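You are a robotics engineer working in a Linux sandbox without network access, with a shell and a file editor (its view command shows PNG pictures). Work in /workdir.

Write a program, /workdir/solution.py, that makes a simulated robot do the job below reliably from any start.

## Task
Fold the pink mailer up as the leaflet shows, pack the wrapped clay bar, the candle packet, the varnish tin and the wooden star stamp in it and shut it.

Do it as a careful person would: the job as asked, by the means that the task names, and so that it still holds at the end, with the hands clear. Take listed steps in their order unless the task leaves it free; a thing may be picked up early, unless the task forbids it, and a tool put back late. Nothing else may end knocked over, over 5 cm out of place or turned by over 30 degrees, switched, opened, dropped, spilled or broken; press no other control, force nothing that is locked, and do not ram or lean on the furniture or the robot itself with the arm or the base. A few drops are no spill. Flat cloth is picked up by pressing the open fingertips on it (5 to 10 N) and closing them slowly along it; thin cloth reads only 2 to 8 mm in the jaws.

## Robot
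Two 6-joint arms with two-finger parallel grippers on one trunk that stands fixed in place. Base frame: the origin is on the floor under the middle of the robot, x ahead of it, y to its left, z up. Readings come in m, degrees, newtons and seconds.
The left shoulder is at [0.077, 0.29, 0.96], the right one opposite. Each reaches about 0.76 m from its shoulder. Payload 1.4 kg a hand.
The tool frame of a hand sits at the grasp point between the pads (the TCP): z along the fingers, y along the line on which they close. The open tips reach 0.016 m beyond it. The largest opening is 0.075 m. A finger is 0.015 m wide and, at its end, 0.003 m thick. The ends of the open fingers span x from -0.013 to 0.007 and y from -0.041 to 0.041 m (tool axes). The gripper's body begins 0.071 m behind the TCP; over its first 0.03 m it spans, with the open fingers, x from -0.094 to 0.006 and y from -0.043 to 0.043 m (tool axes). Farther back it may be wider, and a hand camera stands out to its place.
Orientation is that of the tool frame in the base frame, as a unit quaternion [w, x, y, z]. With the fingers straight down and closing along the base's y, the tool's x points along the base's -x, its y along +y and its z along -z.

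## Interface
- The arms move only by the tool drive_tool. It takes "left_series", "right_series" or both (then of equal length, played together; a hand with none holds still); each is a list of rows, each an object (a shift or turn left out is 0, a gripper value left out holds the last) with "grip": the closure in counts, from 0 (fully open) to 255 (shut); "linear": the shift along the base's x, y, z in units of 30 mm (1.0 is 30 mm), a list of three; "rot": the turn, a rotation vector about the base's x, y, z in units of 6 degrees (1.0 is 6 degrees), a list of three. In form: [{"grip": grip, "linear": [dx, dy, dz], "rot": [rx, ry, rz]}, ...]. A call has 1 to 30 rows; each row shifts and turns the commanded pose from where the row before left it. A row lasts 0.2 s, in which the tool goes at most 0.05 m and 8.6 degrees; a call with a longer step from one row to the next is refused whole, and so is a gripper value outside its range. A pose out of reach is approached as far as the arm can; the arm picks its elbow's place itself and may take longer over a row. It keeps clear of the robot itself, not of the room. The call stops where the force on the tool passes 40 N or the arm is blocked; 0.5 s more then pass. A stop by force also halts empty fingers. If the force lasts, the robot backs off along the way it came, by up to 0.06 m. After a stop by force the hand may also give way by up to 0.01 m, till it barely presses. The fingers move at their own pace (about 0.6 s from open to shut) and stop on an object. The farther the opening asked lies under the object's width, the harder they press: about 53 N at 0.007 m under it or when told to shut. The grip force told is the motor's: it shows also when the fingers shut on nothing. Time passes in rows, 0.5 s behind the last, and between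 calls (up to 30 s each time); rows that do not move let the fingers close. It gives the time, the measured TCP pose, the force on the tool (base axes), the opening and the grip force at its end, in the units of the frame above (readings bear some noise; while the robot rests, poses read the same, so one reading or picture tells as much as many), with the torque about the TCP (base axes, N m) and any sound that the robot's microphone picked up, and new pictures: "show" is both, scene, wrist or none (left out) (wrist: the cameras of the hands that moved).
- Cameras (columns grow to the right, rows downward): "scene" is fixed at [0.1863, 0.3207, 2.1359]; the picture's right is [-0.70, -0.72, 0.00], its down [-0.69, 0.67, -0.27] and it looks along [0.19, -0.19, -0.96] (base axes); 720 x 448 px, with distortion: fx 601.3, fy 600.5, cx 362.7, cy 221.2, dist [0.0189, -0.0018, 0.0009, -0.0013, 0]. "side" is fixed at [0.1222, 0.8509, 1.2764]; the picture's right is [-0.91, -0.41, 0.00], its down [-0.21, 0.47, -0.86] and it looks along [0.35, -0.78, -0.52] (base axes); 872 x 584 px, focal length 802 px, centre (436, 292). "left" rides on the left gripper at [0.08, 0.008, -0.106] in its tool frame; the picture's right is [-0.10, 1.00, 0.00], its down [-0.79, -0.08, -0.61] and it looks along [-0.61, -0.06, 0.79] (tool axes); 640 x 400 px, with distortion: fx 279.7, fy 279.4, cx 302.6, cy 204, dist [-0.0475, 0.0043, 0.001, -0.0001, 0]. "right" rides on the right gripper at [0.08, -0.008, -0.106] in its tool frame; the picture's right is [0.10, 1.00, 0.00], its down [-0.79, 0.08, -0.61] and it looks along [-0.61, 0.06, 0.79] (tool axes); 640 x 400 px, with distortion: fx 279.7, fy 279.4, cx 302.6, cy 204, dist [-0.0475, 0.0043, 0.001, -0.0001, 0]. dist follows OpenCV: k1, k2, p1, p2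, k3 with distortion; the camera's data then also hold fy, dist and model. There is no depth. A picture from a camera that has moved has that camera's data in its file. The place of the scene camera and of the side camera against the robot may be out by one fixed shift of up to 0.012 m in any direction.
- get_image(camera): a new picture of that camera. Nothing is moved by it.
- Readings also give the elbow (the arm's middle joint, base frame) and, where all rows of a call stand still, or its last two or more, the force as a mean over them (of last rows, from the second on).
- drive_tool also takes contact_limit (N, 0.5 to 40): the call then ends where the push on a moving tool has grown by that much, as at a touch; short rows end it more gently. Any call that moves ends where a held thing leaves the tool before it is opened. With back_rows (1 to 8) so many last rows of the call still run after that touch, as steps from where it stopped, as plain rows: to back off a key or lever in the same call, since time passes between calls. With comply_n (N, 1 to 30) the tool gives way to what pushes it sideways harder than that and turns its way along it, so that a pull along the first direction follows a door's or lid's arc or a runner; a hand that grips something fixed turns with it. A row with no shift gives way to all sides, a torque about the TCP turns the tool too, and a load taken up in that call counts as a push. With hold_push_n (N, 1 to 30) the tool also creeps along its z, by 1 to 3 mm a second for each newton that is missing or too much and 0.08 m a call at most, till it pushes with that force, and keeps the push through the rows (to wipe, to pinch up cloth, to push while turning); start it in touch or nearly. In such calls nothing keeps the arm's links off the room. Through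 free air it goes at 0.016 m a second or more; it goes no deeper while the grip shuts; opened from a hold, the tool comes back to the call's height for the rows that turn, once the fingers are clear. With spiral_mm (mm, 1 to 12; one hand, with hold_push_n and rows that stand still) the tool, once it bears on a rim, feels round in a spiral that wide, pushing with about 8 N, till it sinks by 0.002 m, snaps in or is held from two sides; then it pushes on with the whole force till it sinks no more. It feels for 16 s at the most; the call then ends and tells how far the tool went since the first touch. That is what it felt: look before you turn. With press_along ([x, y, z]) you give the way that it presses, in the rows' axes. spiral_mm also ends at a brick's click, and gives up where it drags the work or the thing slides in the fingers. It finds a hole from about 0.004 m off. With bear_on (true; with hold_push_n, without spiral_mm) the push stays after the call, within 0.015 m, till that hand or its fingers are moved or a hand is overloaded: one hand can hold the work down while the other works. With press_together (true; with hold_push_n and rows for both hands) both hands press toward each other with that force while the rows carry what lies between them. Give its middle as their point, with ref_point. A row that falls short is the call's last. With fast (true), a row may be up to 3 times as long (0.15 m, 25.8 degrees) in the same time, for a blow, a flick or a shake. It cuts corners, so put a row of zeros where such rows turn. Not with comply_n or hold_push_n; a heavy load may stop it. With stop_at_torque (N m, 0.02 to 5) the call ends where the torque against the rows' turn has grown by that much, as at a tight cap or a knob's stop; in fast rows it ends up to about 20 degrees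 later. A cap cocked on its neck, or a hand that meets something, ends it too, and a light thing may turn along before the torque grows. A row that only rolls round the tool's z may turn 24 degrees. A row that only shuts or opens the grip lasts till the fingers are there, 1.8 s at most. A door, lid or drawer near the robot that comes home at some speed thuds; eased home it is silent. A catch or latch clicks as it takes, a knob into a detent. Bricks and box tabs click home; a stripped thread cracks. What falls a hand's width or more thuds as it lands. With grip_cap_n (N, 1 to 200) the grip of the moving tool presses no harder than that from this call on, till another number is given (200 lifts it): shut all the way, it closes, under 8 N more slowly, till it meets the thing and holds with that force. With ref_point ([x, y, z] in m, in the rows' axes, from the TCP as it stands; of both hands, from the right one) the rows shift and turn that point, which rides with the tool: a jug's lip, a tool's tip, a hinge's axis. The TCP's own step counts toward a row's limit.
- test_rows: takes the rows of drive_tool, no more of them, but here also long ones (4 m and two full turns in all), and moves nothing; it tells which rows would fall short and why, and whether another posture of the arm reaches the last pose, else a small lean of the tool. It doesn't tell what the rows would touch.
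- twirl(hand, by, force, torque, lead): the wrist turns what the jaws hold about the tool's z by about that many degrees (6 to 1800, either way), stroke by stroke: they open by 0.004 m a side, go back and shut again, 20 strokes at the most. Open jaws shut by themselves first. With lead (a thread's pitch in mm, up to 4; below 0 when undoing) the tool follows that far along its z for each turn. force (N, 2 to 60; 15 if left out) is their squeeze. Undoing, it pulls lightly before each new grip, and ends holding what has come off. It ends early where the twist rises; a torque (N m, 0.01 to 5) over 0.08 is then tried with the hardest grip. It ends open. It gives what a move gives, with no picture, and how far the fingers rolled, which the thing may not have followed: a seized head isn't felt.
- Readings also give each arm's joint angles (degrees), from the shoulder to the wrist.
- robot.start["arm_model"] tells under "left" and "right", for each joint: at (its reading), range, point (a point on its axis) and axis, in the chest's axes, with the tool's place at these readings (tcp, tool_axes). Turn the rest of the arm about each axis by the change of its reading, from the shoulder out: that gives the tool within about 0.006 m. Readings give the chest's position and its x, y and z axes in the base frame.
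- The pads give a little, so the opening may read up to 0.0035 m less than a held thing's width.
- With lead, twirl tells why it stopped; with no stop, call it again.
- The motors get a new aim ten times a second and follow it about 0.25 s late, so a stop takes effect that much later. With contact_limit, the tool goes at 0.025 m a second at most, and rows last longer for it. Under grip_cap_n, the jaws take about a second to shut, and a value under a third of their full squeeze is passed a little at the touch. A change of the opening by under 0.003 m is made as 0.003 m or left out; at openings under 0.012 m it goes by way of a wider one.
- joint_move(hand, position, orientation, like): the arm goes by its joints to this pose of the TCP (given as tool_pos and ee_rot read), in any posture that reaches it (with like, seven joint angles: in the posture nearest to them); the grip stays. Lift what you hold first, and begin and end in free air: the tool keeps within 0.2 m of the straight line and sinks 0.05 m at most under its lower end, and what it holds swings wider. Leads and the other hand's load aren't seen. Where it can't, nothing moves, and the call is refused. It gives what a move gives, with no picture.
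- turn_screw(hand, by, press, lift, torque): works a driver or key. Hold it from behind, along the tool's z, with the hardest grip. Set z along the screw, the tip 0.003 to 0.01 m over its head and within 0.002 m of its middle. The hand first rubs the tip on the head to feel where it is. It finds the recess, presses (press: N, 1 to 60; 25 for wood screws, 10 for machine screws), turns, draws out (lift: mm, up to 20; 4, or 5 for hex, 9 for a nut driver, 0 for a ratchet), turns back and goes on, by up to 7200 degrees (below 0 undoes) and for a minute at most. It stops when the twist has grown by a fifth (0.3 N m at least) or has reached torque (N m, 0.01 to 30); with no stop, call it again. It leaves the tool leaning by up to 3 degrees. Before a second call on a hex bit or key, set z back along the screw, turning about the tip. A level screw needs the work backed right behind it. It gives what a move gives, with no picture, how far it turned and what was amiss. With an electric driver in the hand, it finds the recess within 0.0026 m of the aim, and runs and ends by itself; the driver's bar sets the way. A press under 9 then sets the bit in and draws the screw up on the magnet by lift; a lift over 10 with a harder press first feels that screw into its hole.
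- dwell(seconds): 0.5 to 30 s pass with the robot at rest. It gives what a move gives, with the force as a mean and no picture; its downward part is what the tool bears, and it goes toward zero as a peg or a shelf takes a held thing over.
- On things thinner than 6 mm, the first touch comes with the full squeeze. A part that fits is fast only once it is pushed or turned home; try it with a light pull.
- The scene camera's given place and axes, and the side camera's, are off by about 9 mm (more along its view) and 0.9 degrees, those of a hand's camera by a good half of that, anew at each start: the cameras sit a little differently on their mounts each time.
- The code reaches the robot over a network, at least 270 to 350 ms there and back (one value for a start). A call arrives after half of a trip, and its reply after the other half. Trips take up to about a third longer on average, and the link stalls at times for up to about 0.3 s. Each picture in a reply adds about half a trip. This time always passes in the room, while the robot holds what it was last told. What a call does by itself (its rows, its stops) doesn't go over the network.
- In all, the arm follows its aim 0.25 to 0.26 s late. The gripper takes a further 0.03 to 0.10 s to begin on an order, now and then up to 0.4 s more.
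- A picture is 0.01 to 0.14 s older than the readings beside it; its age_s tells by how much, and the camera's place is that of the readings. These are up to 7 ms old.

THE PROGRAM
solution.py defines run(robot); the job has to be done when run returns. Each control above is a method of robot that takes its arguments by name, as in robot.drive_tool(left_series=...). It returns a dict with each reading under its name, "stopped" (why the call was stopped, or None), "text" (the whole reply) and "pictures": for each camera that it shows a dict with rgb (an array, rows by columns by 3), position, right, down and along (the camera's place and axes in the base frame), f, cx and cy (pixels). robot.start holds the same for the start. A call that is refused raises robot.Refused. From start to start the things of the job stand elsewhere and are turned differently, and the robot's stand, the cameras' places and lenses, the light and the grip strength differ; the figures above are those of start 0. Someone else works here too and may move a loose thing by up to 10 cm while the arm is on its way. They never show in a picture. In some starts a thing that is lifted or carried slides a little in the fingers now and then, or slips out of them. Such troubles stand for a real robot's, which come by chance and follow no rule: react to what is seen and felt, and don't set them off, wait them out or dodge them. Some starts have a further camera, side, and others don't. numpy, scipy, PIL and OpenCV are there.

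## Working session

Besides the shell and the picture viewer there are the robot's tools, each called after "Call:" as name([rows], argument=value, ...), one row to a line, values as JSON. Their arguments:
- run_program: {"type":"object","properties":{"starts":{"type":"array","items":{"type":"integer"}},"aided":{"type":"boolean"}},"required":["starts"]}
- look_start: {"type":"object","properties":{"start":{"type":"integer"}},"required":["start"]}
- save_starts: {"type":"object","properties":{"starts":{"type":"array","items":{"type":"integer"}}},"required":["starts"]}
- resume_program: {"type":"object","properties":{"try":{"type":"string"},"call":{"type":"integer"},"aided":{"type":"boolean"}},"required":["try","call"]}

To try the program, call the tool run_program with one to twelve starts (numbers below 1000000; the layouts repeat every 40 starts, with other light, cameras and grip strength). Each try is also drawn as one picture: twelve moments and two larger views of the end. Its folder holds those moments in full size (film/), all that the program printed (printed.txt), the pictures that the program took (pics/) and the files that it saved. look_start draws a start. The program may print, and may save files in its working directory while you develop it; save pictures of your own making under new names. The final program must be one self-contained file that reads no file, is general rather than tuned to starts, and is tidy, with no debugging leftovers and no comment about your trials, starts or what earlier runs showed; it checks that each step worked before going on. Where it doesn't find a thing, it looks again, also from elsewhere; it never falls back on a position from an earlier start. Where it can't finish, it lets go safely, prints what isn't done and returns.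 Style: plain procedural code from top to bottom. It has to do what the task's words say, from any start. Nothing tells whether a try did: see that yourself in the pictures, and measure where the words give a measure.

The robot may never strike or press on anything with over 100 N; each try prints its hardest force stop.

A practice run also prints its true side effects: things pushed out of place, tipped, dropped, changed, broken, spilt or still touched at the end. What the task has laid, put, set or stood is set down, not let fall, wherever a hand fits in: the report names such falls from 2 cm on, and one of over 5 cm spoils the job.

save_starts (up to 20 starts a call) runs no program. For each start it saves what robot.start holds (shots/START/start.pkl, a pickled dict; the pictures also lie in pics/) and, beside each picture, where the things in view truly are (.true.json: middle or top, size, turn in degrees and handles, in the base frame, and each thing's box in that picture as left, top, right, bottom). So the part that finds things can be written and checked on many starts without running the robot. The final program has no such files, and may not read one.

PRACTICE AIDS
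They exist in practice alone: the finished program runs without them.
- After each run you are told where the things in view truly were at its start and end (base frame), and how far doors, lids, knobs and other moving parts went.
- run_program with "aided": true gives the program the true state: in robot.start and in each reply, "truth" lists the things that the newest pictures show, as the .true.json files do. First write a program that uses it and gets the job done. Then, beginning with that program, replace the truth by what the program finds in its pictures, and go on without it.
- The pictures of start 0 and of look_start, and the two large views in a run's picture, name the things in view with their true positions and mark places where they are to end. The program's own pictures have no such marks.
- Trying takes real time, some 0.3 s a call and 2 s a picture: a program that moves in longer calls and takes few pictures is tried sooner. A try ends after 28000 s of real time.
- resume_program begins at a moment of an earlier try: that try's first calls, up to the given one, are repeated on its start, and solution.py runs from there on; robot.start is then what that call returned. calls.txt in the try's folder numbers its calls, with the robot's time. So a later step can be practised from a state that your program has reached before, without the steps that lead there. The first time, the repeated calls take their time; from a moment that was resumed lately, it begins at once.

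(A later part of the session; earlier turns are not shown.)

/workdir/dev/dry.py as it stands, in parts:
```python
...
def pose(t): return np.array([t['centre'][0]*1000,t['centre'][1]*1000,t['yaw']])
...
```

```bash
cd /workdir && cat runs/074_start0/out.txt | sed -E 's/ +/ /g; s/\[ /[/g' | cut -c1-210 | grep -v "^== "
```

```text
## 0 get_ready
survey [426.4 8.8 -51.5] true [428. 15. -51.] l137:1.0 l183:0.7 l211:1.0 l162:0.6 l177:0.6 l169:1.0 l159:1.0 r146:1.1 r186:1.0 r155:0.8 r121:0.5 r197:0.8 r165:1.2 r129:0.7 cams ['scene', 'side'] tips ['left', '
edge 300.0 leaflet [756.6 21.1 -6. ] B [440. -60. 0.] A [425. 0. -90.] {'cla': array([541., 457., -48.]), 'can': array([452., 294., -20.]), 'var': array([577., -228., 16.]), 'sta': array([398., -347., -33.])}
## 1 clear_away clay bar
## 2 clear_away candle packet
[34] item v1 candle packet left [450.7 295.9 -19. ] err[-1. 1.3 -0.5]
[36] down |l [-209 199 7] e[-2 1 -1] F[1 0 -7] w58.0 | 
[38] grip |l [-210 196 5] e[-3 -1 -3] F[1 0 -5] w29.5 | 
[39] carried |l [-328 212 19] e[0 -2 -2] F[-1 1 -6] w29.5 | 
[40] set |l [-329 212 5] e[-1 -3 1] F[0 2 -11] w29.5 | 
 ! 41 drive_tool stopped in row 2 (left hand): the force on the tool passed its limit at 40 N (the readings are from after the stop); the commanded pose is now the measured one
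Setback: a move was cut short: stopped in row 2 (left hand): the force on the tool passed its limit at 40 N (the readings are from after the stop); the commanded pose is now the measured one
 at clear_away:1937>park:1247>set_down:1219
[42] setback |l [-329 212 3] e[0 0 0] F[-1 2 -8] w40.7 |r [270 -427 244] e[0 0 0] F[0 0 0] w74.9 | dM[0. 0. 0.] t0 
[52] inspect v2 err[-0.1 0.8 -0. ] || [426.4 8.8 -51.5] 
## 3 clear_away varnish tin
[58] item v3 varnish tin right [573.9 -230.4 -28.6] err[-4.5 -3.9 0. ]
[60] down |r [282 -31 10] e[0 1 3] F[1 1 -5] w67.0 | 
[62] grip |r [283 -33 7] e[1 0 0] F[1 0 -3] w38.2 | 
[63] carried |r [361 -205 23] e[0 -2 0] F[1 1 -4] w38.2 | 
[64] set |r [358 -205 7] e[-2 -3 1] F[1 2 -7] w38.2 | 
[67] item v4 varnish tin right [491.8 -399.5 -33.9] err[-2.2 0.3 0. ]
## 4 clear_away star stamp
## 5 lay_blank
[76] inspect v5 err[0. -1. -0.1] || [426.4 8.8 -51.5] 
[83] inspect v6 err[-1.3 -0.5 -0.4] || [436. -41.3 -7.5] 
[89] inspect v7 err[-1.1 -1. 0.4] || [438.9 -52.3 -3.5] 
survey [438.5 -52.8 -3.3] true [441. -46. -3.] l137:1.1 l183:1.1 l211:1.0 l162:0.7 l177:0.5 l169:1.0 l159:0.9 r146:1.1 r186:1.2 r155:0.9 r121:0.6 r197:0.9 r165:1.1 r129:0.8 l159:1.1 l202:0.8 l161:1.1 l141:0.6 l
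## 6 raise_long_walls
[118] seat |l [-43 254 5] e[0 0 1] F[0 -4 -10] w49.7 | 
[120] top |l [-39 251 28] e[-3 1 -2] F[-2 -2 7] w50.0 | dM[0. 0. 0.] t0 LID=4 B=3
[124] pinch lid |l [-2 184 92] e[-2 5 -3] F[1 -3 -1] w2.5 | 
[126] back |l [-4 24 157] e[-4 -14 2] F[0 -4 -5] w2.5 |r [19 -26 -1] e[-6 -1 -5] F[0 1 -19] w0.0 | dM[-2. 0.9 1. ] t0 TK=-5 LID=-9 B=106
[131] tilt |l [0 199 58] e[0 -1 -2] F[0 1 2] w2.2 | dM[-1.2 2.9 0. ] t25 B=44
[133] pinch front wall |r [3 -60 51] e[3 -1 -2] F[2 2 -1] w2.2 | 
 ! 135 drive_tool the right forearm leant on something, up to 6 N
[136] front |l [-3 188 81] e[-2 1 -3] F[0 -2 1] w2.2 |r [2 -51 9] e[2 -5 -1] F[-2 2 -4] w2.2 | dM[-1.3 5.9 0. ] t2 F=141 LFE=-14 B=31 RFE=-14
 ! 137 drive_tool the right forearm leant on something, up to 6 N
[139] back |l [-8 14 134] e[-8 -7 4] F[2 0 -22] w2.2 |r [-4 -75 9] e[-4 -16 -6] F[-2 1 -4] w2.2 | dM[1.9 20.1 2. ] t0 F=83 LID=-62 B=142 LBE=-8
[146] inspect v8 err[-0.7 7.9 -0. ] B+10 LID-11 F-8 || [443.4 -59.8 -3.3] F=78 B=71 LID=-26 SUBST
## 7 fold_ears right
[150] pinch front wall |r [50 -59 25] e[0 0 0] F[1 1 -3] w2.2 | 
[161] pinch front wall |l [-54 -61 22] e[-4 -2 -3] F[1 1 -5] w2.2 | 
[168] inspect v9 err[-1.1 -2.2 -1. ] || [423.8 -1.7 -89.3] F=81 B=64 LID=-26
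[172] ear |r [54 -48 29] e[-3 -7 0] F[-1 -2 -2] w0.0 | dM[2.2 -1. -1. ] t0 RFE=172 F=81 B=64
[178] ear |r [56 56 39] e[-1 15 10] F[-4 5 -7] w0.0 | dM[1.2 -1. -0. ] t0 RBE=142 F=81 B=49 RFE=93
[186] raised |r [92 -4 92] e[-2 -4 0] F[-3 1 -1] w0.0 |l [-58 -59 19] e[-4 -2 -6] F[1 0 -16] w2.2 | dM[3.2 -4. -1. ] t0 RI=5 RT=6 F=80 RO=86 RFE=93 RBE=87
[190] inspect v10 err[-1.1 -0.4 -0.7] RBE-19 RO-43 || [426.8 -1.7 -89.3] F=80 B=54 LID=-26 RFE=93 RBE=87 RO=86 SUBST
## 8 fold_ears left
[197] pinch front wall |r [48 -56 26] e[-2 3 1] F[3 -2 6] w2.2 | 
[201] inspect v11 err[0.3 0.5 -0.6] RBE+8 RO+11 || [428.8 -0.7 -89.3] F=81 B=55 LID=-26 RFE=91 RBE=76 RO=42
[205] ear |l [-55 -48 29] e[2 -6 0] F[1 -2 -3] w0.0 | dM[-0.5 -0.7 0.4] t0 LFE=172 RFE=91 F=81 RO=42 RBE=75
[211] ear |l [-55 55 41] e[2 14 12] F[4 5 -8] w0.0 | dM[-0.5 -0.7 0.4] t0 LBE=143 RFE=91 F=81 B=50 RO=42 LFE=93
[216] nudge |l [-82 67 29] e[-6 2 -1] F[4 -3 -2] w0.0 | dM[-1.5 -0.7 0.4] t1 LBE=76 RFE=91 F=82 RO=38 LFE=93 RBE=88 B=92
[223] raised |l [-92 -5 93] e[1 -5 1] F[3 1 -1] w0.0 |r [54 -60 20] e[2 -3 -6] F[-1 1 -14] w2.2 | dM[-2.5 -3.7 0.4] t0 LI=5 RFE=91 LT=6 F=81 LO=88 LFE=93 RO=38 LBE=88 RBE=75
[227] inspect v12 err[0.1 0.6 0.2] RBE+6 LO-44 || [432.8 -2.7 -90.3] F=81 B=67 LID=-26 LFE=93 LBE=88 LO=88 RFE=91 RBE=75 RO=38 SUBST
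## 9 lock_side right
[232] inspect v13 err[0.7 0.6 0.1] F-7 || [432.8 -2.7 -90.3] F=89 B=67 LID=-26 LFE=93 LBE=88 LO=88 RFE=91 RBE=75 RO=38
[236] light |l [-92 13 24] e[-1 -2 -2] F[0 -1 1] w2.9 | dM[-0.6 0.6 0.1] t0 LO=32 LFE=87 RFE=91 LBE=87 F=90 RO=38 RBE=75
[244] firm 8.394148250790074 |l [-93 4 8] e[-3 -6 -8] F[-1 -1 -13] w2.2 | dM[-0.6 0.6 -0.9] t0 LO=30 LFE=88 RFE=91 LBE=88 F=90 RO=38 RBE=77
[250] inspect v14 err[-1.1 0.5 -1. ] F-6 LO+56 || [432.8 -2.7 -89.3] F=90 B=84 LID=-26 LFE=89 LBE=89 LO=32 RFE=91 RBE=77 RO=38 SUBST
[259] roll |r [81 2 22] e[-2 2 4] F[0 1 -3] w22.3 | dM[2. -0. 0.] t0 RI=74 RO=90 RT=88 RFE=91 LO=32 LFE=90 RBE=90 LBE=90
[261] shut |r [87 3 23] e[-4 3 5] F[0 1 -1] w8.6 | dM[3. -1.1 0. ] t0 RI=110 RO=90 RT=70 RFE=90 LFE=91 LO=32 RBE=90 LBE=90
 ! 264 drive_tool heard: click, click
[265] slide |r [87 2 14] e[-3 2 2] F[0 1 -16] w9.4 | dM[3. -1.1 0. ] t0 RO=90 RI=100 RFE=90 LFE=91 LO=32 RT=80 RBE=90 LBE=90
[270] seat |r [91 -6 56] e[2 -6 -5] F[0 1 -21] w0.0 | dM[3. -1.1 0. ] t0 RT=88 LFE=91 LO=32 LBE=90 RO=90 RI=93 RFE=90 RBE=90
[278] inspect v15 err[-0.6 -2.2 -0.4] RBE-11 || [433.8 7.3 -89.3] F=90 B=87 LID=-29 LFE=91 LBE=90 LO=32 RFE=90 RBE=90 RO=90 RT=87 RI=93
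## 10 lock_side left
[286] inspect v16 err[0.8 -0.9 0.5] F-7 RBE-11 || [433.8 3.3 -89.3] F=90 B=87 LID=-29 LFE=91 LBE=90 LO=32 RFE=90 RBE=90 RO=90 RT=87 RI=94
 ! 294 drive_tool stopped in row 8 (left hand): the held thing left the tool; the commanded pose is now the measured one
[297] roll |l [-84 2 23] e[0 2 5] F[0 1 -3] w23.4 | dM[-0.1 0.8 0.5] t0 LI=62 LO=90 RT=87 RI=94 RO=90 LT=98 LFE=90 LBE=90 RBE=90 F=90
[299] shut |l [-90 2 24] e[1 2 6] F[1 1 -2] w8.6 | dM[-0.1 -0.2 0.5] t0 LI=110 LO=90 RT=87 RI=94 RO=90 LT=70 LFE=90 LBE=90 RBE=90 F=90
[303] slide |l [-91 0 22] e[0 0 10] F[2 2 -21] w8.6 | dM[-0.1 -0.2 0.5] t0 LI=110 LO=90 RT=87 RI=94 RO=90 LT=70 LFE=90 LBE=90 RBE=90 F=90
[308] seat |l [-93 -5 61] e[-4 -5 0] F[0 1 -21] w0.0 | dM[-0.1 -0.2 0.5] t0 RT=87 LT=70 RI=94 RO=90 RBE=90 LI=108 LO=90 LFE=90 LBE=90
[316] inspect v17 err[-0.3 1.1 -0.4] F-7 RFE-9 RBE-14 LFE-6 LBE-6 LT+23 LI-15 || [434.8 2.2 -89.3] F=90 B=87 LID=-29 LFE=90 LBE=90 LO=90 LT=70 LI=108 RFE=90 RBE=90 RO=90 RT=87 RI=94 SUBST
Setback: the left wall's tabs have not clicked home
 at lock_side:1751
[317] setback |l [-112 -43 167] e[1 0 0] F[0 0 -1] w74.9 |r [471 -183 240] e[1 -2 0] F[-1 0 0] w29.9 | dM[0. 0. 0.] t0 LT=70 LFE=90 LI=108 LO=90 LBE=90 F=90 LID=-29 B=87
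[324] inspect v18 err[0.7 2. -0.7] F-8 LFE-6 LBE-7 || [434.8 2.2 -89.3] F=90 B=87 LID=-29 LFE=90 LBE=90 LO=90 LT=70 LI=108 RFE=90 RBE=90 RO=90 RT=87 RI=94
[331] inspect v19 err[0.6 1.9 -0.7] F-8 LFE-8 LBE-9 || [434.8 2.2 -89.3] F=90 B=87 LID=-29 LFE=90 LBE=90 LO=90 LT=70 LI=108 RFE=90 RBE=90 RO=90 RT=85 RI=95
[340] roll |l [-83 -2 16] e[1 -2 -2] F[0 1 -1] w23.8 | dM[-2.9 0.6 -0.7] t0 LI=87 RT=86 LO=89 RI=95 RO=90 LFE=89 LT=77 LBE=89 RBE=90 F=90
[342] shut |l [-88 -2 17] e[2 -1 -1] F[0 0 1] w8.3 | dM[-2.9 0.6 -0.7] t0 LO=90 LI=110 RT=86 RI=95 RO=90 LFE=90 LT=70 LBE=90 RBE=90 F=90
 ! 345 drive_tool heard: click, click
[346] slide |l [-89 -4 14] e[1 -3 2] F[0 2 -17] w9.4 | dM[-2.9 0.6 -0.7] t0 LO=90 LI=100 RT=86 RI=95 RO=90 LFE=90 LT=80 LBE=90 RBE=90 F=90
[351] seat |l [-90 -3 59] e[-1 -3 -2] F[0 0 -19] w0.0 | dM[-2.9 0.6 -0.7] t0 RT=86 LT=89 RI=95 RO=90 RBE=90 LO=90 LI=92 LFE=90 LBE=90
[359] inspect v20 err[0.2 1.4 -0.7] LID+6 F-8 LFE-8 LBE-9 RT-12 || [434.8 1.2 -89.3] F=90 B=89 LID=-29 LFE=90 LBE=90 LO=90 LT=88 LI=92 RFE=90 RBE=90 RO=90 RT=86 RI=95
## 11 pack clay bar
[366] inspect v21 err[0.2 0.6 -0.8] LID+6 F-8 LFE-8 LBE-8 RT-16 || [434.8 1.2 -89.3] F=90 B=89 LID=-29 LFE=90 LBE=90 LO=90 LT=88 LI=92 RFE=90 RBE=90 RO=90 RT=86 RI=95
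[367] item v22 clay bar left [546. 460.7 -47.4] err[7.6 2. -1.1]
[369] down |l [-461 112 10] e[0 1 2] F[-1 1 -6] w74.9 | 
[371] grip |l [-461 112 9] e[-1 1 1] F[-1 1 -5] w61.6 | 
[373] carried |l [-30 25 36] e[-3 -2 -2] F[1 1 -3] w61.6 | 
[374] set |l [-29 26 13] e[-3 -2 2] F[1 1 -7] w61.6 | 
[379] packed clay bar [-27.9 23.6] -1 true [-29.6 21.5 12. ] 0
## 12 pack candle packet
[386] inspect v23 err[0.3 2.4 -0.9] LID+6 F-8 LFE-8 LBE-8 RT-13 || [435.8 1.2 -89.3] F=90 B=89 LID=-33 LFE=90 LBE=90 LO=90 LT=88 LI=92 RFE=90 RBE=90 RO=90 RT=86 RI=95
[387] item v24 candle packet left [392.2 399. 61.6] err[5.2 1.4 -1. ]
[389] down |l [-395 -45 7] e[-1 -2 -1] F[1 1 -7] w72.7 | 
[391] grip |l [-395 -44 6] e[-1 -1 -1] F[1 1 -6] w59.8 | 
 ! 392 drive_tool stopped in row 6 (left hand): the held thing left the tool; the commanded pose is now the measured one
[394] carried |l [-27 -25 37] e[0 -1 1] F[1 1 -6] w0.0 | 
Setback: the candle packet has slipped out of the jaws
 at pack:1961>put_in:1264>carry:1211
[395] setback |l [-27 -25 37] e[0 -1 1] F[1 1 -6] w0.0 |r [472 -178 239] e[-2 -3 -1] F[-1 0 0] w29.9 | dM[-2.4 0.3 -0.9] t0 F=90 LFE=90 LI=92 LT=88 LO=90 LBE=90 B=89 RI=95 RT=84 RO=90
[405] inspect v25 err[0.4 2.4 -1. ] LID+6 F-7 LFE-8 LBE-8 RT-11 RI-6 || [435.8 1.2 -89.3] F=90 B=89 LID=-33 LFE=90 LBE=90 LO=90 LT=88 LI=92 RFE=90 RBE=90 RO=90 RT=84 RI=95
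[411] inspect v26 err[0.4 1.8 -1. ] F-8 LFE-8 LBE-8 RT-12 RI-7 || [435.8 1.2 -89.3] F=90 B=89 LID=-33 LFE=90 LBE=90 LO=90 LT=88 LI=92 RFE=90 RBE=90 RO=90 RT=84 RI=95
[412] item v27 candle packet left [397.3 396.4 64.3] err[5.2 0.9 -1.3]
[414] down |l [-393 -39 6] e[-2 -1 -1] F[1 1 -8] w74.9 | 
[416] grip |l [-393 -39 6] e[-1 -1 -1] F[1 1 -7] w59.8 | 
[417] carried |l [-28 -22 36] e[-1 1 0] F[1 0 -5] w59.8 | 
[418] set |l [-30 -26 7] e[-3 -3 0] F[1 0 -7] w59.8 | 
[423] packed candle packet [-30. -27.2] -2 true [-32. -27. 12.] -180
## 13 pack varnish tin
[430] inspect v28 err[0.2 -2.3 -0. ] F-6 RFE-6 LFE-8 LBE-9 RT-12 RI-7 || [434.8 2.2 -90.3] F=90 B=89 LID=-33 LFE=90 LBE=90 LO=90 LT=88 LI=92 RFE=90 RBE=90 RO=90 RT=84 RI=95
[431] item v29 varnish tin right [492.9 -398.5 0.8] err[-1.6 1.6 -0. ]
[433] down |r [398 62 7] e[2 -1 0] F[-1 2 -6] w66.6 | 
[435] grip |r [398 62 6] e[2 -1 -1] F[0 1 -5] w38.2 | 
[436] carried |r [41 25 36] e[2 -1 0] F[-1 1 -4] w38.2 | 
[437] set |r [42 23 8] e[4 -3 0] F[-1 1 -6] w38.2 | 
[442] packed varnish tin [47.3 22.2] 75 true [45.4 21.2 12. ] 124
## 14 pack star stamp
[449] inspect v30 err[-0.2 -2.2 -0.6] F-7 RFE-8 RBE-6 LFE-9 LBE-9 RT-12 RI-7 || [434.8 -1.8 -89.3] F=90 B=89 LID=-33 LFE=90 LBE=90 LO=90 LT=88 LI=92 RFE=90 RBE=90 RO=90 RT=84 RI=95
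[450] item v31 star stamp right [398.2 -346.7 -36. ] err[-2.6 -0.1 -0.7]
[452] down |r [344 -36 5] e[-1 -2 -2] F[1 1 -6] w61.9 | 
[454] grip |r [344 -36 5] e[0 -2 -2] F[1 1 -6] w33.5 | 
[455] carried |r [40 -25 35] e[1 -1 0] F[-1 1 -6] w33.5 | 
[456] set |r [42 -26 7] e[3 -2 0] F[-1 1 -8] w33.5 | 
[461] packed star stamp [44.4 -25.8] 89 true [44.6 -25.8 12. ] 0
## 15 fold_lid_flaps
[465] pinch front wall |l [-49 -56 26] e[1 1 0] F[-1 0 2] w2.2 | 
[472] inspect v32 err[2.1 -2.4 -0.6] RFE-7 RBE-7 LFE-9 LBE-11 RT-12 RI-7 || [425.8 1.3 -89.3] F=89 B=89 LID=-33 LFE=90 LBE=90 LO=90 LT=88 LI=92 RFE=90 RBE=90 RO=90 RT=84 RI=95
[475] pinch tuck flap |r [43 117 172] e[3 6 1] F[-2 3 -2] w2.2 | 
[477] tuck |r [41 109 133] e[1 -2 -12] F[-2 1 -6] w2.2 |l [-53 -58 25] e[-2 2 -1] F[0 -1 -10] w2.2 | dM[3.4 1.1 -0.6] t0 F=89 TK=131 LI=92 LO=90 LT=88 LID=-51 B=90 RT=84 RBE=90
[480] lid |r [42 24 174] e[2 1 1] F[-4 3 -7] w2.2 |l [-54 -59 24] e[-2 1 -1] F[0 -1 -10] w2.2 | dM[2.4 2.1 0.4] t0 F=89 TK=79 LI=92 LO=90 LT=88 LID=-3 RT=84 B=91
[492] crimp |l [-67 56 119] e[-4 9 7] F[1 -1 -2] w2.2 |r [47 20 172] e[1 -4 -2] F[-4 4 -8] w2.2 | dM[-0.9 -14.4 -1.5] t0 LW=3 TK=67 LT=88 LID=10 LI=92 LO=90 RT=84 B=91 RI=96
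Setback: the left wing has slipped off the finger
 at fold_lid_flaps:1832>fold_wing:1813
[493] setback |l [-67 56 119] e[-4 9 7] F[1 -1 -2] w2.2 |r [47 20 172] e[1 -4 -2] F[-4 4 -8] w2.2 | dM[-0.9 -14.4 -1.5] t0 LW=3 TK=67 LT=88 LID=10 LI=92 LO=90 RT=84 B=91 RI=96
stopped early
```

```bash
cd /workdir && cat > dev/o.sh <<'EOF'
#!/bin/sh
# o.sh RUN_GLOB [from-step] [to-step]
for d in /workdir/runs/$1*; do echo "=========== $d"; awk -v a=${2:-0} -v b=${3:-99} '/^## /{s=$2} (s>=a && s<=b) || /^(Trace|  File|[A-Za-z]*Error)/' $d/out.txt | grep -v "^== " | sed -E 's/ +/ /g; s/\[ /[/g; s/; the commanded pose.*//; s/\(the readings.*//; s/\. /  /g; s/\.\]/]/g; s/ +/ /g; s/ t0 / /' | cut -c1-${W:-200}; done
EOF
for s in 13 1 22; do dev/o.sh 074_start$s/ 9 9 | head -24 | grep -v inspect; done
```

```text
=========== /workdir/runs/074_start13/calls.txt
=========== /workdir/runs/074_start13/ck_01_69.5.pkl
=========== /workdir/runs/074_start13/ck_02_96.0.pkl
=========== /workdir/runs/074_start13/ck_03_121.6.pkl
=========== /workdir/runs/074_start13/ck_04_145.9.pkl
=========== /workdir/runs/074_start13/ck_05_148.3.pkl
=========== /workdir/runs/074_start13/ck_06_287.9.pkl
=========== /workdir/runs/074_start13/ck_07_370.8.pkl
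=========== /workdir/runs/074_start13/ck_08_467.2.pkl
=========== /workdir/runs/074_start13/ck_09_546.2.pkl
=========== /workdir/runs/074_start13/film
=========== /workdir/runs/074_start13/film.png
=========== /workdir/runs/074_start13/out.txt
=========== /workdir/runs/074_start13/pics
=========== /workdir/runs/074_start13/printed.txt
=========== /workdir/runs/074_start13/solution.py
=========== /workdir/runs/074_start13/v_001_item.pkl
=========== /workdir/runs/074_start13/v_002_item.pkl
=========== /workdir/runs/074_start13/v_003_item.pkl
=========== /workdir/runs/074_start13/v_004_item.pkl
=========== /workdir/runs/074_start13/v_005_item.pkl
=========== /workdir/runs/074_start13/v_006_item.pkl
=========== /workdir/runs/074_start1/calls.txt
=========== /workdir/runs/074_start1/ck_01_70.7.pkl
=========== /workdir/runs/074_start1/ck_02_95.3.pkl
=========== /workdir/runs/074_start1/ck_03_119.7.pkl
=========== /workdir/runs/074_start1/ck_04_143.9.pkl
=========== /workdir/runs/074_start1/ck_05_146.2.pkl
=========== /workdir/runs/074_start1/ck_06_280.4.pkl
=========== /workdir/runs/074_start1/ck_07_361.1.pkl
=========== /workdir/runs/074_start1/ck_08_455.2.pkl
=========== /workdir/runs/074_start1/ck_09_531.5.pkl
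=========== /workdir/runs/074_start1/film
=========== /workdir/runs/074_start1/film.png
=========== /workdir/runs/074_start1/out.txt
=========== /workdir/runs/074_start1/pics
=========== /workdir/runs/074_start1/printed.txt
=========== /workdir/runs/074_start1/solution.py
=========== /workdir/runs/074_start1/v_001_item.pkl
=========== /workdir/runs/074_start1/v_002_item.pkl
=========== /workdir/runs/074_start1/v_003_item.pkl
=========== /workdir/runs/074_start1/v_004_item.pkl
=========== /workdir/runs/074_start1/v_005_item.pkl
=========== /workdir/runs/074_start1/v_006_item.pkl
=========== /workdir/runs/074_start22/calls.txt
=========== /workdir/runs/074_start22/ck_01_72.5.pkl
=========== /workdir/runs/074_start22/ck_02_75.2.pkl
=========== /workdir/runs/074_start22/ck_03_99.9.pkl
=========== /workdir/runs/074_start22/ck_04_126.7.pkl
=========== /workdir/runs/074_start22/ck_05_150.5.pkl
=========== /workdir/runs/074_start22/ck_06_291.7.pkl
=========== /workdir/runs/074_start22/ck_07_376.3.pkl
=========== /workdir/runs/074_start22/ck_08_473.6.pkl
=========== /workdir/runs/074_start22/ck_09_614.9.pkl
=========== /workdir/runs/074_start22/film
=========== /workdir/runs/074_start22/film.png
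=========== /workdir/runs/074_start22/out.txt
=========== /workdir/runs/074_start22/pics
=========== /workdir/runs/074_start22/printed.txt
=========== /workdir/runs/074_start22/solution.py
=========== /workdir/runs/074_start22/v_001_item.pkl
=========== /workdir/runs/074_start22/v_002_item.pkl
=========== /workdir/runs/074_start22/v_003_item.pkl
=========== /workdir/runs/074_start22/v_004_item.pkl
=========== /workdir/runs/074_start22/v_005_item.pkl
=========== /workdir/runs/074_start22/v_006_item.pklawk: fatal: cannot open file `/workdir/runs/074_start13/calls.txt/out.txt' for reading: Not a directory
awk: fatal: cannot open file `/workdir/runs/074_start13/ck_01_69.5.pkl/out.txt' for reading: Not a directory
awk: fatal: cannot open file `/workdir/runs/074_start13/ck_02_96.0.pkl/out.txt' for reading: Not a directory
awk: fatal: cannot open file `/workdir/runs/074_start13/ck_03_121.6.pkl/out.txt' for reading: Not a directory
awk: fatal: cannot open file `/workdir/runs/074_start13/ck_04_145.9.pkl/out.txt' for reading: Not a directory
awk: fatal: cannot open file `/workdir/runs/074_start13/ck_05_148.3.pkl/out.txt' for reading: Not a directory
awk: fatal: cannot open file `/workdir/runs/074_start13/ck_06_287.9.pkl/out.txt' for reading: Not a directory
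awk: fatal: cannot open file `/workdir/runs/074_start13/ck_07_370.8.pkl/out.txt' for reading: Not a directory
awk: fatal: cannot open file `/workdir/runs/074_start13/ck_08_467.2.pkl/out.txt' for reading: Not a directory
awk: fatal: cannot open file `/workdir/runs/074_start13/ck_09_546.2.pkl/out.txt' for reading: Not a directory
awk: fatal: cannot open file `/workdir/runs/074_start13/film/out.txt' for reading: No such file or directory
awk: fatal: cannot open file `/workdir/runs/074_start13/film.png/out.txt' for reading: Not a directory
awk: fatal: cannot open file `/workdir/runs/074_start13/out.txt/out.txt' for reading: Not a directory
awk: fatal: cannot open file `/workdir/runs/074_start13/pics/out.txt' for reading: No such file or directory
awk: fatal: cannot open file `/workdir/runs/074_start13/printed.txt/out.txt' for reading: Not a directory
awk: fatal: cannot open file `/workdir/runs/074_start13/solution.py/out.txt' for reading: Not a directory
awk: fatal: cannot open file `/workdir/runs/074_start13/v_001_item.pkl/out.txt' for reading: Not a directory
awk: fatal: cannot open file `/workdir/runs/074_start13/v_002_item.pkl/out.txt' for reading: Not a directory
awk: fatal: cannot open file `/workdir/runs/074_start13/v_003_item.pkl/out.txt' for reading: Not a directory
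awk: fatal: cannot open file `/workdir/runs/074_start13/v_004_item.pkl/out.txt' for reading: Not a directory
awk: fatal: cannot open file `/workdir/runs/074_start13/v_005_item.pkl/out.txt' for reading: Not a directory
awk: fatal: cannot open file `/workdir/runs/074_start13/v_006_item.pkl/out.txt' for reading: Not a directory
awk: fatal: cannot open file `/workdir/runs/074_start13/v_007_inspect.pkl/out.txt' for reading: Not a directory
awk: fatal: cannot open file `/workdir/runs/074_start13/v_008_inspect.pkl/out.txt' for reading: Not a directory
awk: fatal: cannot open file `/workdir/runs/074_start1/calls.txt/out.txt' for reading: Not a directory
awk: fatal: cannot open file `/workdir/runs/074_start1/ck_01_70.7.pkl/out.txt' for reading: Not a directory
awk: fatal: cannot open file `/workdir/runs/074_start1/ck_02_95.3.pkl/out.txt' for reading: Not a directory
awk: fatal: cannot open file `/workdir/runs/074_start1/ck_03_119.7.pkl/out.txt' for reading: Not a directory
awk: fatal: cannot open file `/workdir/runs/074_start1/ck_04_143.9.pkl/out.txt' for reading: Not a directory
awk: fatal: cannot open file `/workdir/runs/074_start1/ck_05_146.2.pkl/out.txt' for reading: Not a directory
awk: fatal: cannot open file `/workdir/runs/074_start1/ck_06_280.4.pkl/out.txt' for reading: Not a directory
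awk: fatal: cannot open file `/workdir/runs/074_start1/ck_07_361.1.pkl/out.txt' for reading: Not a directory
awk: fatal: cannot open file `/workdir/runs/074_start1/ck_08_455.2.pkl/out.txt' for reading: Not a directory
awk: fatal: cannot open file `/workdir/runs/074_start1/ck_09_531.5.pkl/out.txt' for reading: Not a directory
awk: fatal: cannot open file `/workdir/runs/074_start1/film/out.txt' for reading: No such file or directory
awk: fatal: cannot open file `/workdir/runs/074_start1/film.png/out.txt' for reading: Not a directory
awk: fatal: cannot open file `/workdir/runs/074_start1/out.txt/out.txt' for reading: Not a directory
awk: fatal: cannot open file `/workdir/runs/074_start1/pics/out.txt' for reading: No such file or directory
awk: fatal: cannot open file `/workdir/runs/074_start1/printed.txt/out.txt' for reading: Not a directory
awk: fatal: cannot open file `/workdir/runs/074_start1/solution.py/out.txt' for reading: Not a directory
awk: fatal: cannot open file `/workdir/runs/074_start1/v_001_item.pkl/out.txt' for reading: Not a directory
awk: fatal: cannot open file `/workdir/runs/074_start1/v_002_item.pkl/out.txt' for reading: Not a directory
awk: fatal: cannot open file `/workdir/runs/074_start1/v_003_item.pkl/out.txt' for reading: Not a directory
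awk: fatal: cannot open file `/workdir/runs/074_start1/v_004_item.pkl/out.txt' for reading: Not a directory
awk: fatal: cannot open file `/workdir/runs/074_start1/v_005_item.pkl/out.txt' for reading: Not a directory
awk: fatal: cannot open file `/workdir/runs/074_start1/v_006_item.pkl/out.txt' for reading: Not a directory
awk: fatal: cannot open file `/workdir/runs/074_start1/v_007_inspect.pkl/out.txt' for reading: Not a directory
awk: fatal: cannot open file `/workdir/runs/074_start1/v_008_inspect.pkl/out.txt' for reading: Not a directory
awk: fatal: cannot open file `/workdir/runs/074_start22/calls.txt/out.txt' for reading: Not a directory
awk: fatal: cannot open file `/workdir/runs/074_start22/ck_01_72.5.pkl/out.txt' for reading: Not a directory
awk: fatal: cannot open file `/workdir/runs/074_start22/ck_02_75.2.pkl/out.txt' for reading: Not a directory
awk: fatal: cannot open file `/workdir/runs/074_start22/ck_03_99.9.pkl/out.txt' for reading: Not a directory
awk: fatal: cannot open file `/workdir/runs/074_start22/ck_04_126.7.pkl/out.txt' for reading: Not a directory
awk: fatal: cannot open file `/workdir/runs/074_start22/ck_05_150.5.pkl/out.txt' for reading: Not a directory
awk: fatal: cannot open file `/workdir/runs/074_start22/ck_06_291.7.pkl/out.txt' for reading: Not a directory
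awk: fatal: cannot open file `/workdir/runs/074_start22/ck_07_376.3.pkl/out.txt' for reading: Not a directory
awk: fatal: cannot open file `/workdir/runs/074_start22/ck_08_473.6.pkl/out.txt' for reading: Not a directory
awk: fatal: cannot open file `/workdir/runs/074_start22/ck_09_614.9.pkl/out.txt' for reading: Not a directory
awk: fatal: cannot open file `/workdir/runs/074_start22/film/out.txt' for reading: No such file or directory
awk: fatal: cannot open file `/workdir/runs/074_start22/film.png/out.txt' for reading: Not a directory
awk: fatal: cannot open file `/workdir/runs/074_start22/out.txt/out.txt' for reading: Not a directory
awk: fatal: cannot open file `/workdir/runs/074_start22/pics/out.txt' for reading: No such file or directory
awk: fatal: cannot open file `/workdir/runs/074_start22/printed.txt/out.txt' for reading: Not a directory
awk: fatal: cannot open file `/workdir/runs/074_start22/solution.py/out.txt' for reading: Not a directory
awk: fatal: cannot open file `/workdir/runs/074_start22/v_001_item.pkl/out.txt' for reading: Not a directory
awk: fatal: cannot open file `/workdir/runs/074_start22/v_002_item.pkl/out.txt' for reading: Not a directory
awk: fatal: cannot open file `/workdir/runs/074_start22/v_003_item.pkl/out.txt' for reading: Not a directory
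awk: fatal: cannot open file `/workdir/runs/074_start22/v_004_item.pkl/out.txt' for reading: Not a directory
awk: fatal: cannot open file `/workdir/runs/074_start22/v_005_item.pkl/out.txt' for reading: Not a directory
awk: fatal: cannot open file `/workdir/runs/074_start22/v_006_item.pkl/out.txt' for reading: Not a directory
awk: fatal: cannot open file `/workdir/runs/074_start22/v_007_inspect.pkl/out.txt' for reading: Not a directory
awk: fatal: cannot open file `/workdir/runs/074_start22/v_008_inspect.pkl/out.txt' for reading: Not a directory
```

```bash
cd /workdir && W=170 dev/o.sh 074_start 6 6 | grep -v "^##"
```

```text
=========== /workdir/runs/074_start0
[118] seat |l [-43 254 5] e[0 0 1] F[0 -4 -10] w49.7 | 
[120] top |l [-39 251 28] e[-3 1 -2] F[-2 -2 7] w50.0 | dM[0 0 0] LID=4 B=3
[124] pinch lid |l [-2 184 92] e[-2 5 -3] F[1 -3 -1] w2.5 | 
[126] back |l [-4 24 157] e[-4 -14 2] F[0 -4 -5] w2.5 |r [19 -26 -1] e[-6 -1 -5] F[0 1 -19] w0.0 | dM[-2 0.9 1 ] TK=-5 LID=-9 B=106
[131] tilt |l [0 199 58] e[0 -1 -2] F[0 1 2] w2.2 | dM[-1.2 2.9 0 ] t25 B=44
[133] pinch front wall |r [3 -60 51] e[3 -1 -2] F[2 2 -1] w2.2 | 
 ! 135 drive_tool the right forearm leant on something, up to 6 N
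[136] front |l [-3 188 81] e[-2 1 -3] F[0 -2 1] w2.2 |r [2 -51 9] e[2 -5 -1] F[-2 2 -4] w2.2 | dM[-1.3 5.9 0 ] t2 F=141 LFE=-14 B=31 RFE=-14
 ! 137 drive_tool the right forearm leant on something, up to 6 N
[139] back |l [-8 14 134] e[-8 -7 4] F[2 0 -22] w2.2 |r [-4 -75 9] e[-4 -16 -6] F[-2 1 -4] w2.2 | dM[1.9 20.1 2 ] F=83 LID=-62 B=142 LBE=-8
[146] inspect v8 err[-0.7 7.9 -0 ] B+10 LID-11 F-8 || [443.4 -59.8 -3.3] F=78 B=71 LID=-26 SUBST
=========== /workdir/runs/074_start1
[124] seat |r [43 255 3] e[0 0 0] F[0 -4 -10] w49.8 | 
[126] top |r [38 250 28] e[2 -1 -2] F[1 -3 4] w49.8 | dM[0 0 0] LID=3 B=3
[130] pinch lid |r [1 184 91] e[1 6 -4] F[-1 -4 -1] w2.2 | 
[132] back |r [1 24 158] e[1 -14 3] F[0 -5 -4] w2.6 |l [-22 -27 2] e[4 -1 -3] F[0 1 -18] w0.0 | dM[1 -0.1 -1 ] TK=-6 LID=-8 B=105
[137] tilt |r [1 200 58] e[1 0 -2] F[-1 0 2] w2.2 | dM[-3.8 2.3 -1 ] t24 B=44
[139] pinch front wall |l [-1 -60 52] e[-1 0 -2] F[-1 1 0] w2.1 | 
 ! 141 drive_tool the left forearm leant on something, up to 4 N
[142] front |r [3 187 82] e[3 1 -2] F[0 -3 0] w2.2 |l [0 -54 12] e[0 -8 3] F[1 3 -4] w2.2 | dM[-3.5 5.3 -1 ] t4 F=138 RFE=-7 LFE=-7 B=35
[145] back |r [7 17 132] e[7 -4 3] F[-2 -1 -22] w2.2 |l [2 -72 9] e[2 -13 -6] F[3 1 -2] w2.1 | dM[-3.8 13.4 -3 ] F=81 LID=-60 B=141
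[152] inspect v11 err[-0.1 0.7 -0.6] || [430.2 57.7 -175.3] F=76 B=70 LID=-25
=========== /workdir/runs/074_start12
[116] seat |r [45 254 4] e[1 -1 0] F[0 -4 -10] w50.0 | 
[118] top |r [39 250 27] e[3 1 -3] F[2 -3 6] w50.0 | dM[0 0 0] LID=4 B=3
[122] pinch lid |r [2 182 92] e[2 3 -3] F[-1 -2 -1] w2.2 | 
[124] back |r [7 20 156] e[7 -18 1] F[-2 -5 -7] w2.6 |l [-20 -29 -2] e[6 -3 -6] F[0 1 -19] w0.0 | dM[3.9 3.1 -3 ] TK=-5 LID=-8 B=106
[129] tilt |r [-1 199 59] e[-2 -2 -1] F[1 2 2] w2.2 | dM[3.9 3.1 -2 ] t24 B=44
[131] pinch front wall |l [-1 -61 52] e[-1 -2 -1] F[-3 3 0] w2.2 | 
[134] front |r [3 183 86] e[3 -3 1] F[1 -1 0] w2.2 |l [4 -52 6] e[4 -7 -4] F[3 1 -3] w2.2 | dM[0.7 8 -2 ] F=142 LID=-6 RFE=-16 B=35 LFE=-16
[137] back |r [8 13 133] e[7 -8 3] F[-3 -1 -23] w2.2 |l [2 -74 10] e[2 -15 -5] F[4 1 -2] w2.2 | dM[4.3 19.2 -3 ] F=82 LID=-60 B=141 RFE=-4 LFE=-4 RBE=-7
[144] inspect v10 err[0.3 1 -0.4] || [463.9 58 178.7] F=78 B=70 LID=-25 LFE=-4 RFE=-4
=========== /workdir/runs/074_start13
[123] seat |l [-44 254 4] e[-1 0 0] F[0 -4 -8] w50.2 | 
[125] top |l [-38 250 28] e[-2 0 -2] F[-2 -2 9] w50.4 | dM[0 0 0] LID=4 B=3
[129] pinch lid |l [-1 183 91] e[-1 4 -4] F[0 -2 0] w2.3 | 
[131] back |l [-7 20 157] e[-7 -18 2] F[2 -4 -9] w2.7 |r [18 -28 -4] e[-7 -2 -9] F[0 1 -19] w0.0 | dM[-4.2 3.8 3 ] TK=-6 LID=-10 B=107
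[136] tilt |l [2 198 57] e[2 -2 -3] F[-2 2 1] w2.3 | dM[-3.3 4.8 2 ] t24 B=45
[138] pinch front wall |r [3 -60 51] e[3 -1 -2] F[1 2 0] w2.2 | 
[141] front |l [-2 183 83] e[-2 -3 -1] F[-2 0 2] w2.3 |r [-1 -53 1] e[-1 -7 -9] F[-4 2 -2] w2.3 | dM[-0.5 9 2 ] F=143 LID=-4 LFE=-17 B=34 RFE=-17
[144] back |l [-11 10 134] e[-11 -11 5] F[3 1 -22] w2.3 |r [-4 -80 7] e[-4 -21 -8] F[-2 2 -5] w2.2 | dM[0.5 28.1 2 ] F=84 LID=-63 B=142 LFE=-4 RFE=-4 LBE=-8
[151] inspect v11 err[-0 -0.4 0.1] || [467 -70.7 -5.2] F=78 B=71 LID=-26 LFE=-4 RFE=-4
=========== /workdir/runs/074_start22
[124] seat |r [47 257 5] e[3 2 2] F[0 -5 -12] w50.2 | 
[126] top |r [41 251 26] e[5 -2 -5] F[0 -3 5] w50.2 | dM[0 0 0] LID=3
[130] pinch lid |r [0 184 91] e[0 5 -5] F[0 -2 -1] w2.3 | 
[132] back |r [2 23 157] e[2 -15 1] F[-1 -4 -6] w2.6 |l [-18 -29 -2] e[8 -3 -6] F[0 1 -19] w0.0 | dM[1.1 1.9 -2 ] TK=-5 LID=-10 B=107
[137] tilt |r [-1 199 57] e[-2 -1 -2] F[-1 0 1] w2.3 | dM[-0.8 3 -1 ] t26 B=44
[139] pinch front wall |l [-1 -61 52] e[-1 -2 -1] F[-2 3 0] w2.1 | 
[142] front |r [3 185 83] e[2 -2 -1] F[1 -1 0] w2.3 |l [1 -52 6] e[1 -6 -4] F[3 1 -3] w2.1 | dM[-2.6 8.1 -1 ] F=142 LID=-4 RFE=-16 B=32 LFE=-16
[145] back |r [4 14 134] e[4 -7 5] F[-1 0 -21] w2.3 |l [2 -76 11] e[2 -17 -4] F[2 2 -5] w2.1 | dM[-0.9 21.1 -2 ] F=83 LID=-62 B=142 RFE=-3 LFE=-3
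[152] inspect v11 err[-1 0.3 -0.2] || [446.2 68.7 -173.8] F=78 B=71 LID=-26 LFE=-3 RFE=-3
=========== /workdir/runs/074_start35
[133] seat |l [-43 257 4] e[0 2 1] F[0 -5 -11] w50.2 | 
[135] top |l [-37 250 31] e[-1 -2 1] F[-4 0 10] w50.3 | dM[0 0 0] LID=4 B=4
[139] pinch lid |l [-5 182 90] e[-5 3 -5] F[1 -3 -2] w2.5 | 
[141] back |l [-7 25 155] e[-7 -13 0] F[2 -5 -6] w2.6 |r [22 -28 3] e[-4 -2 -2] F[1 3 -23] w0.0 | dM[-2.9 1.3 3 ] TK=-4 LID=-11 B=107
[146] tilt |l [1 199 57] e[1 -1 -3] F[0 1 1] w2.3 | dM[-6.7 3.6 2 ] t16 B=35
[148] pinch front wall |r [-3 -62 51] e[-3 -2 -2] F[3 4 -2] w2.1 | 
[151] front |l [0 185 86] e[0 -1 1] F[1 -3 0] w2.3 |r [-1 -48 7] e[-1 -3 -3] F[-3 1 -4] w2.2 | dM[-9.8 2.9 1 ] F=143 LID=-7 LFE=-18 B=36 RFE=-18
[154] back |l [-4 18 132] e[-4 -3 2] F[1 -1 -21] w2.3 |r [-3 -70 13] e[-3 -11 -3] F[-2 1 -4] w2.1 | dM[-8.8 13.8 2 ] F=81 LID=-61 B=142 LFE=-5 RFE=-5 LBE=-9
[161] inspect v13 err[-0.3 6.4 0.7] B+7 LID-7 || [431.5 -70.9 3.7] F=78 B=71 LID=-26 LFE=-5 RFE=-5 SUBST
=========== /workdir/runs/074_start5
[108] seat |r [44 253 4] e[0 -2 1] F[0 -4 -9] w49.8 | 
[110] top |r [38 249 28] e[2 0 -3] F[2 -2 6] w50.0 | dM[0 0 0] LID=3 B=3
[114] pinch lid |r [2 185 91] e[2 6 -4] F[-1 -3 -2] w2.5 | 
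[116] back |r [2 23 157] e[2 -15 2] F[0 -4 -4] w2.7 |l [-21 -27 3] e[5 -1 -2] F[0 2 -21] w0.0 | dM[1.1 0.9 -1 ] TK=-7 LID=-9 B=106
[121] tilt |r [0 200 58] e[0 -1 -1] F[-1 0 2] w2.2 | dM[-0.8 3 -1 ] t25 B=44
[123] pinch front wall |l [-2 -60 52] e[-2 -1 -1] F[-2 2 -1] w2.0 | 
 ! 125 drive_tool the left forearm leant on something, up to 6 N
[126] front |r [3 186 82] e[2 0 -2] F[0 -2 1] w2.2 |l [-1 -54 7] e[-1 -8 -2] F[3 3 -3] w2.2 | dM[-0.6 7 -1 ] F=143 RFE=-17 LFE=-17 B=30
 ! 127 drive_tool the left forearm leant on something, up to 6 N
[129] back |r [9 15 134] e[8 -6 5] F[-2 0 -21] w2.2 |l [3 -75 10] e[3 -16 -5] F[1 2 -7] w2.0 | dM[-3 19.2 -2 ] F=82 LID=-62 B=142 RFE=-4 LFE=-4
[136] inspect v8 err[-1.2 -0.9 0.2] || [443.8 58.7 -177.8] F=78 B=71 LID=-26 LFE=-4 RFE=-4
=========== /workdir/runs/074_start9
[110] seat |l [-42 257 5] e[1 3 1] F[0 -5 -12] w50.2 | 
[112] top |l [-38 250 31] e[-2 -3 1] F[-1 -2 4] w50.2 | dM[0 0 0] LID=4 B=3
[116] pinch lid |l [-1 184 93] e[-1 5 -2] F[1 -3 -2] w2.3 | 
[118] back |l [-2 23 157] e[-2 -15 2] F[1 -5 -6] w2.6 |r [24 -27 5] e[-2 -1 0] F[0 3 -23] w0.0 | dM[-2 -0.1 1 ] TK=-5 LID=-9 B=107
[123] tilt |l [2 199 60] e[2 -1 0] F[-1 1 2] w2.3 | dM[-1.2 2.9 1 ] t24 B=44
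[125] pinch front wall |r [1 -60 52] e[1 -1 -1] F[2 2 -1] w2.0 | 
[128] front |l [-1 185 87] e[-1 -1 2] F[0 -2 0] w2.3 |r [-2 -54 16] e[-2 -9 6] F[-1 3 -5] w2.3 | dM[-0.3 5 1 ] t5 F=136 LID=-6 LFE=-3 B=40 RFE=-3
[131] back |l [-6 17 133] e[-5 -4 4] F[1 0 -20] w2.3 |r [-3 -70 9] e[-3 -11 -6] F[-2 1 -2] w2.0 | dM[-0.7 13 2 ] F=81 LID=-62 B=142 LBE=-10
[138] inspect v9 err[-0.4 6.5 0.3] B+7 LID-7 || [435.3 -74.2 -2.7] F=74 B=72 LID=-26 LBE=-3 SUBST
```

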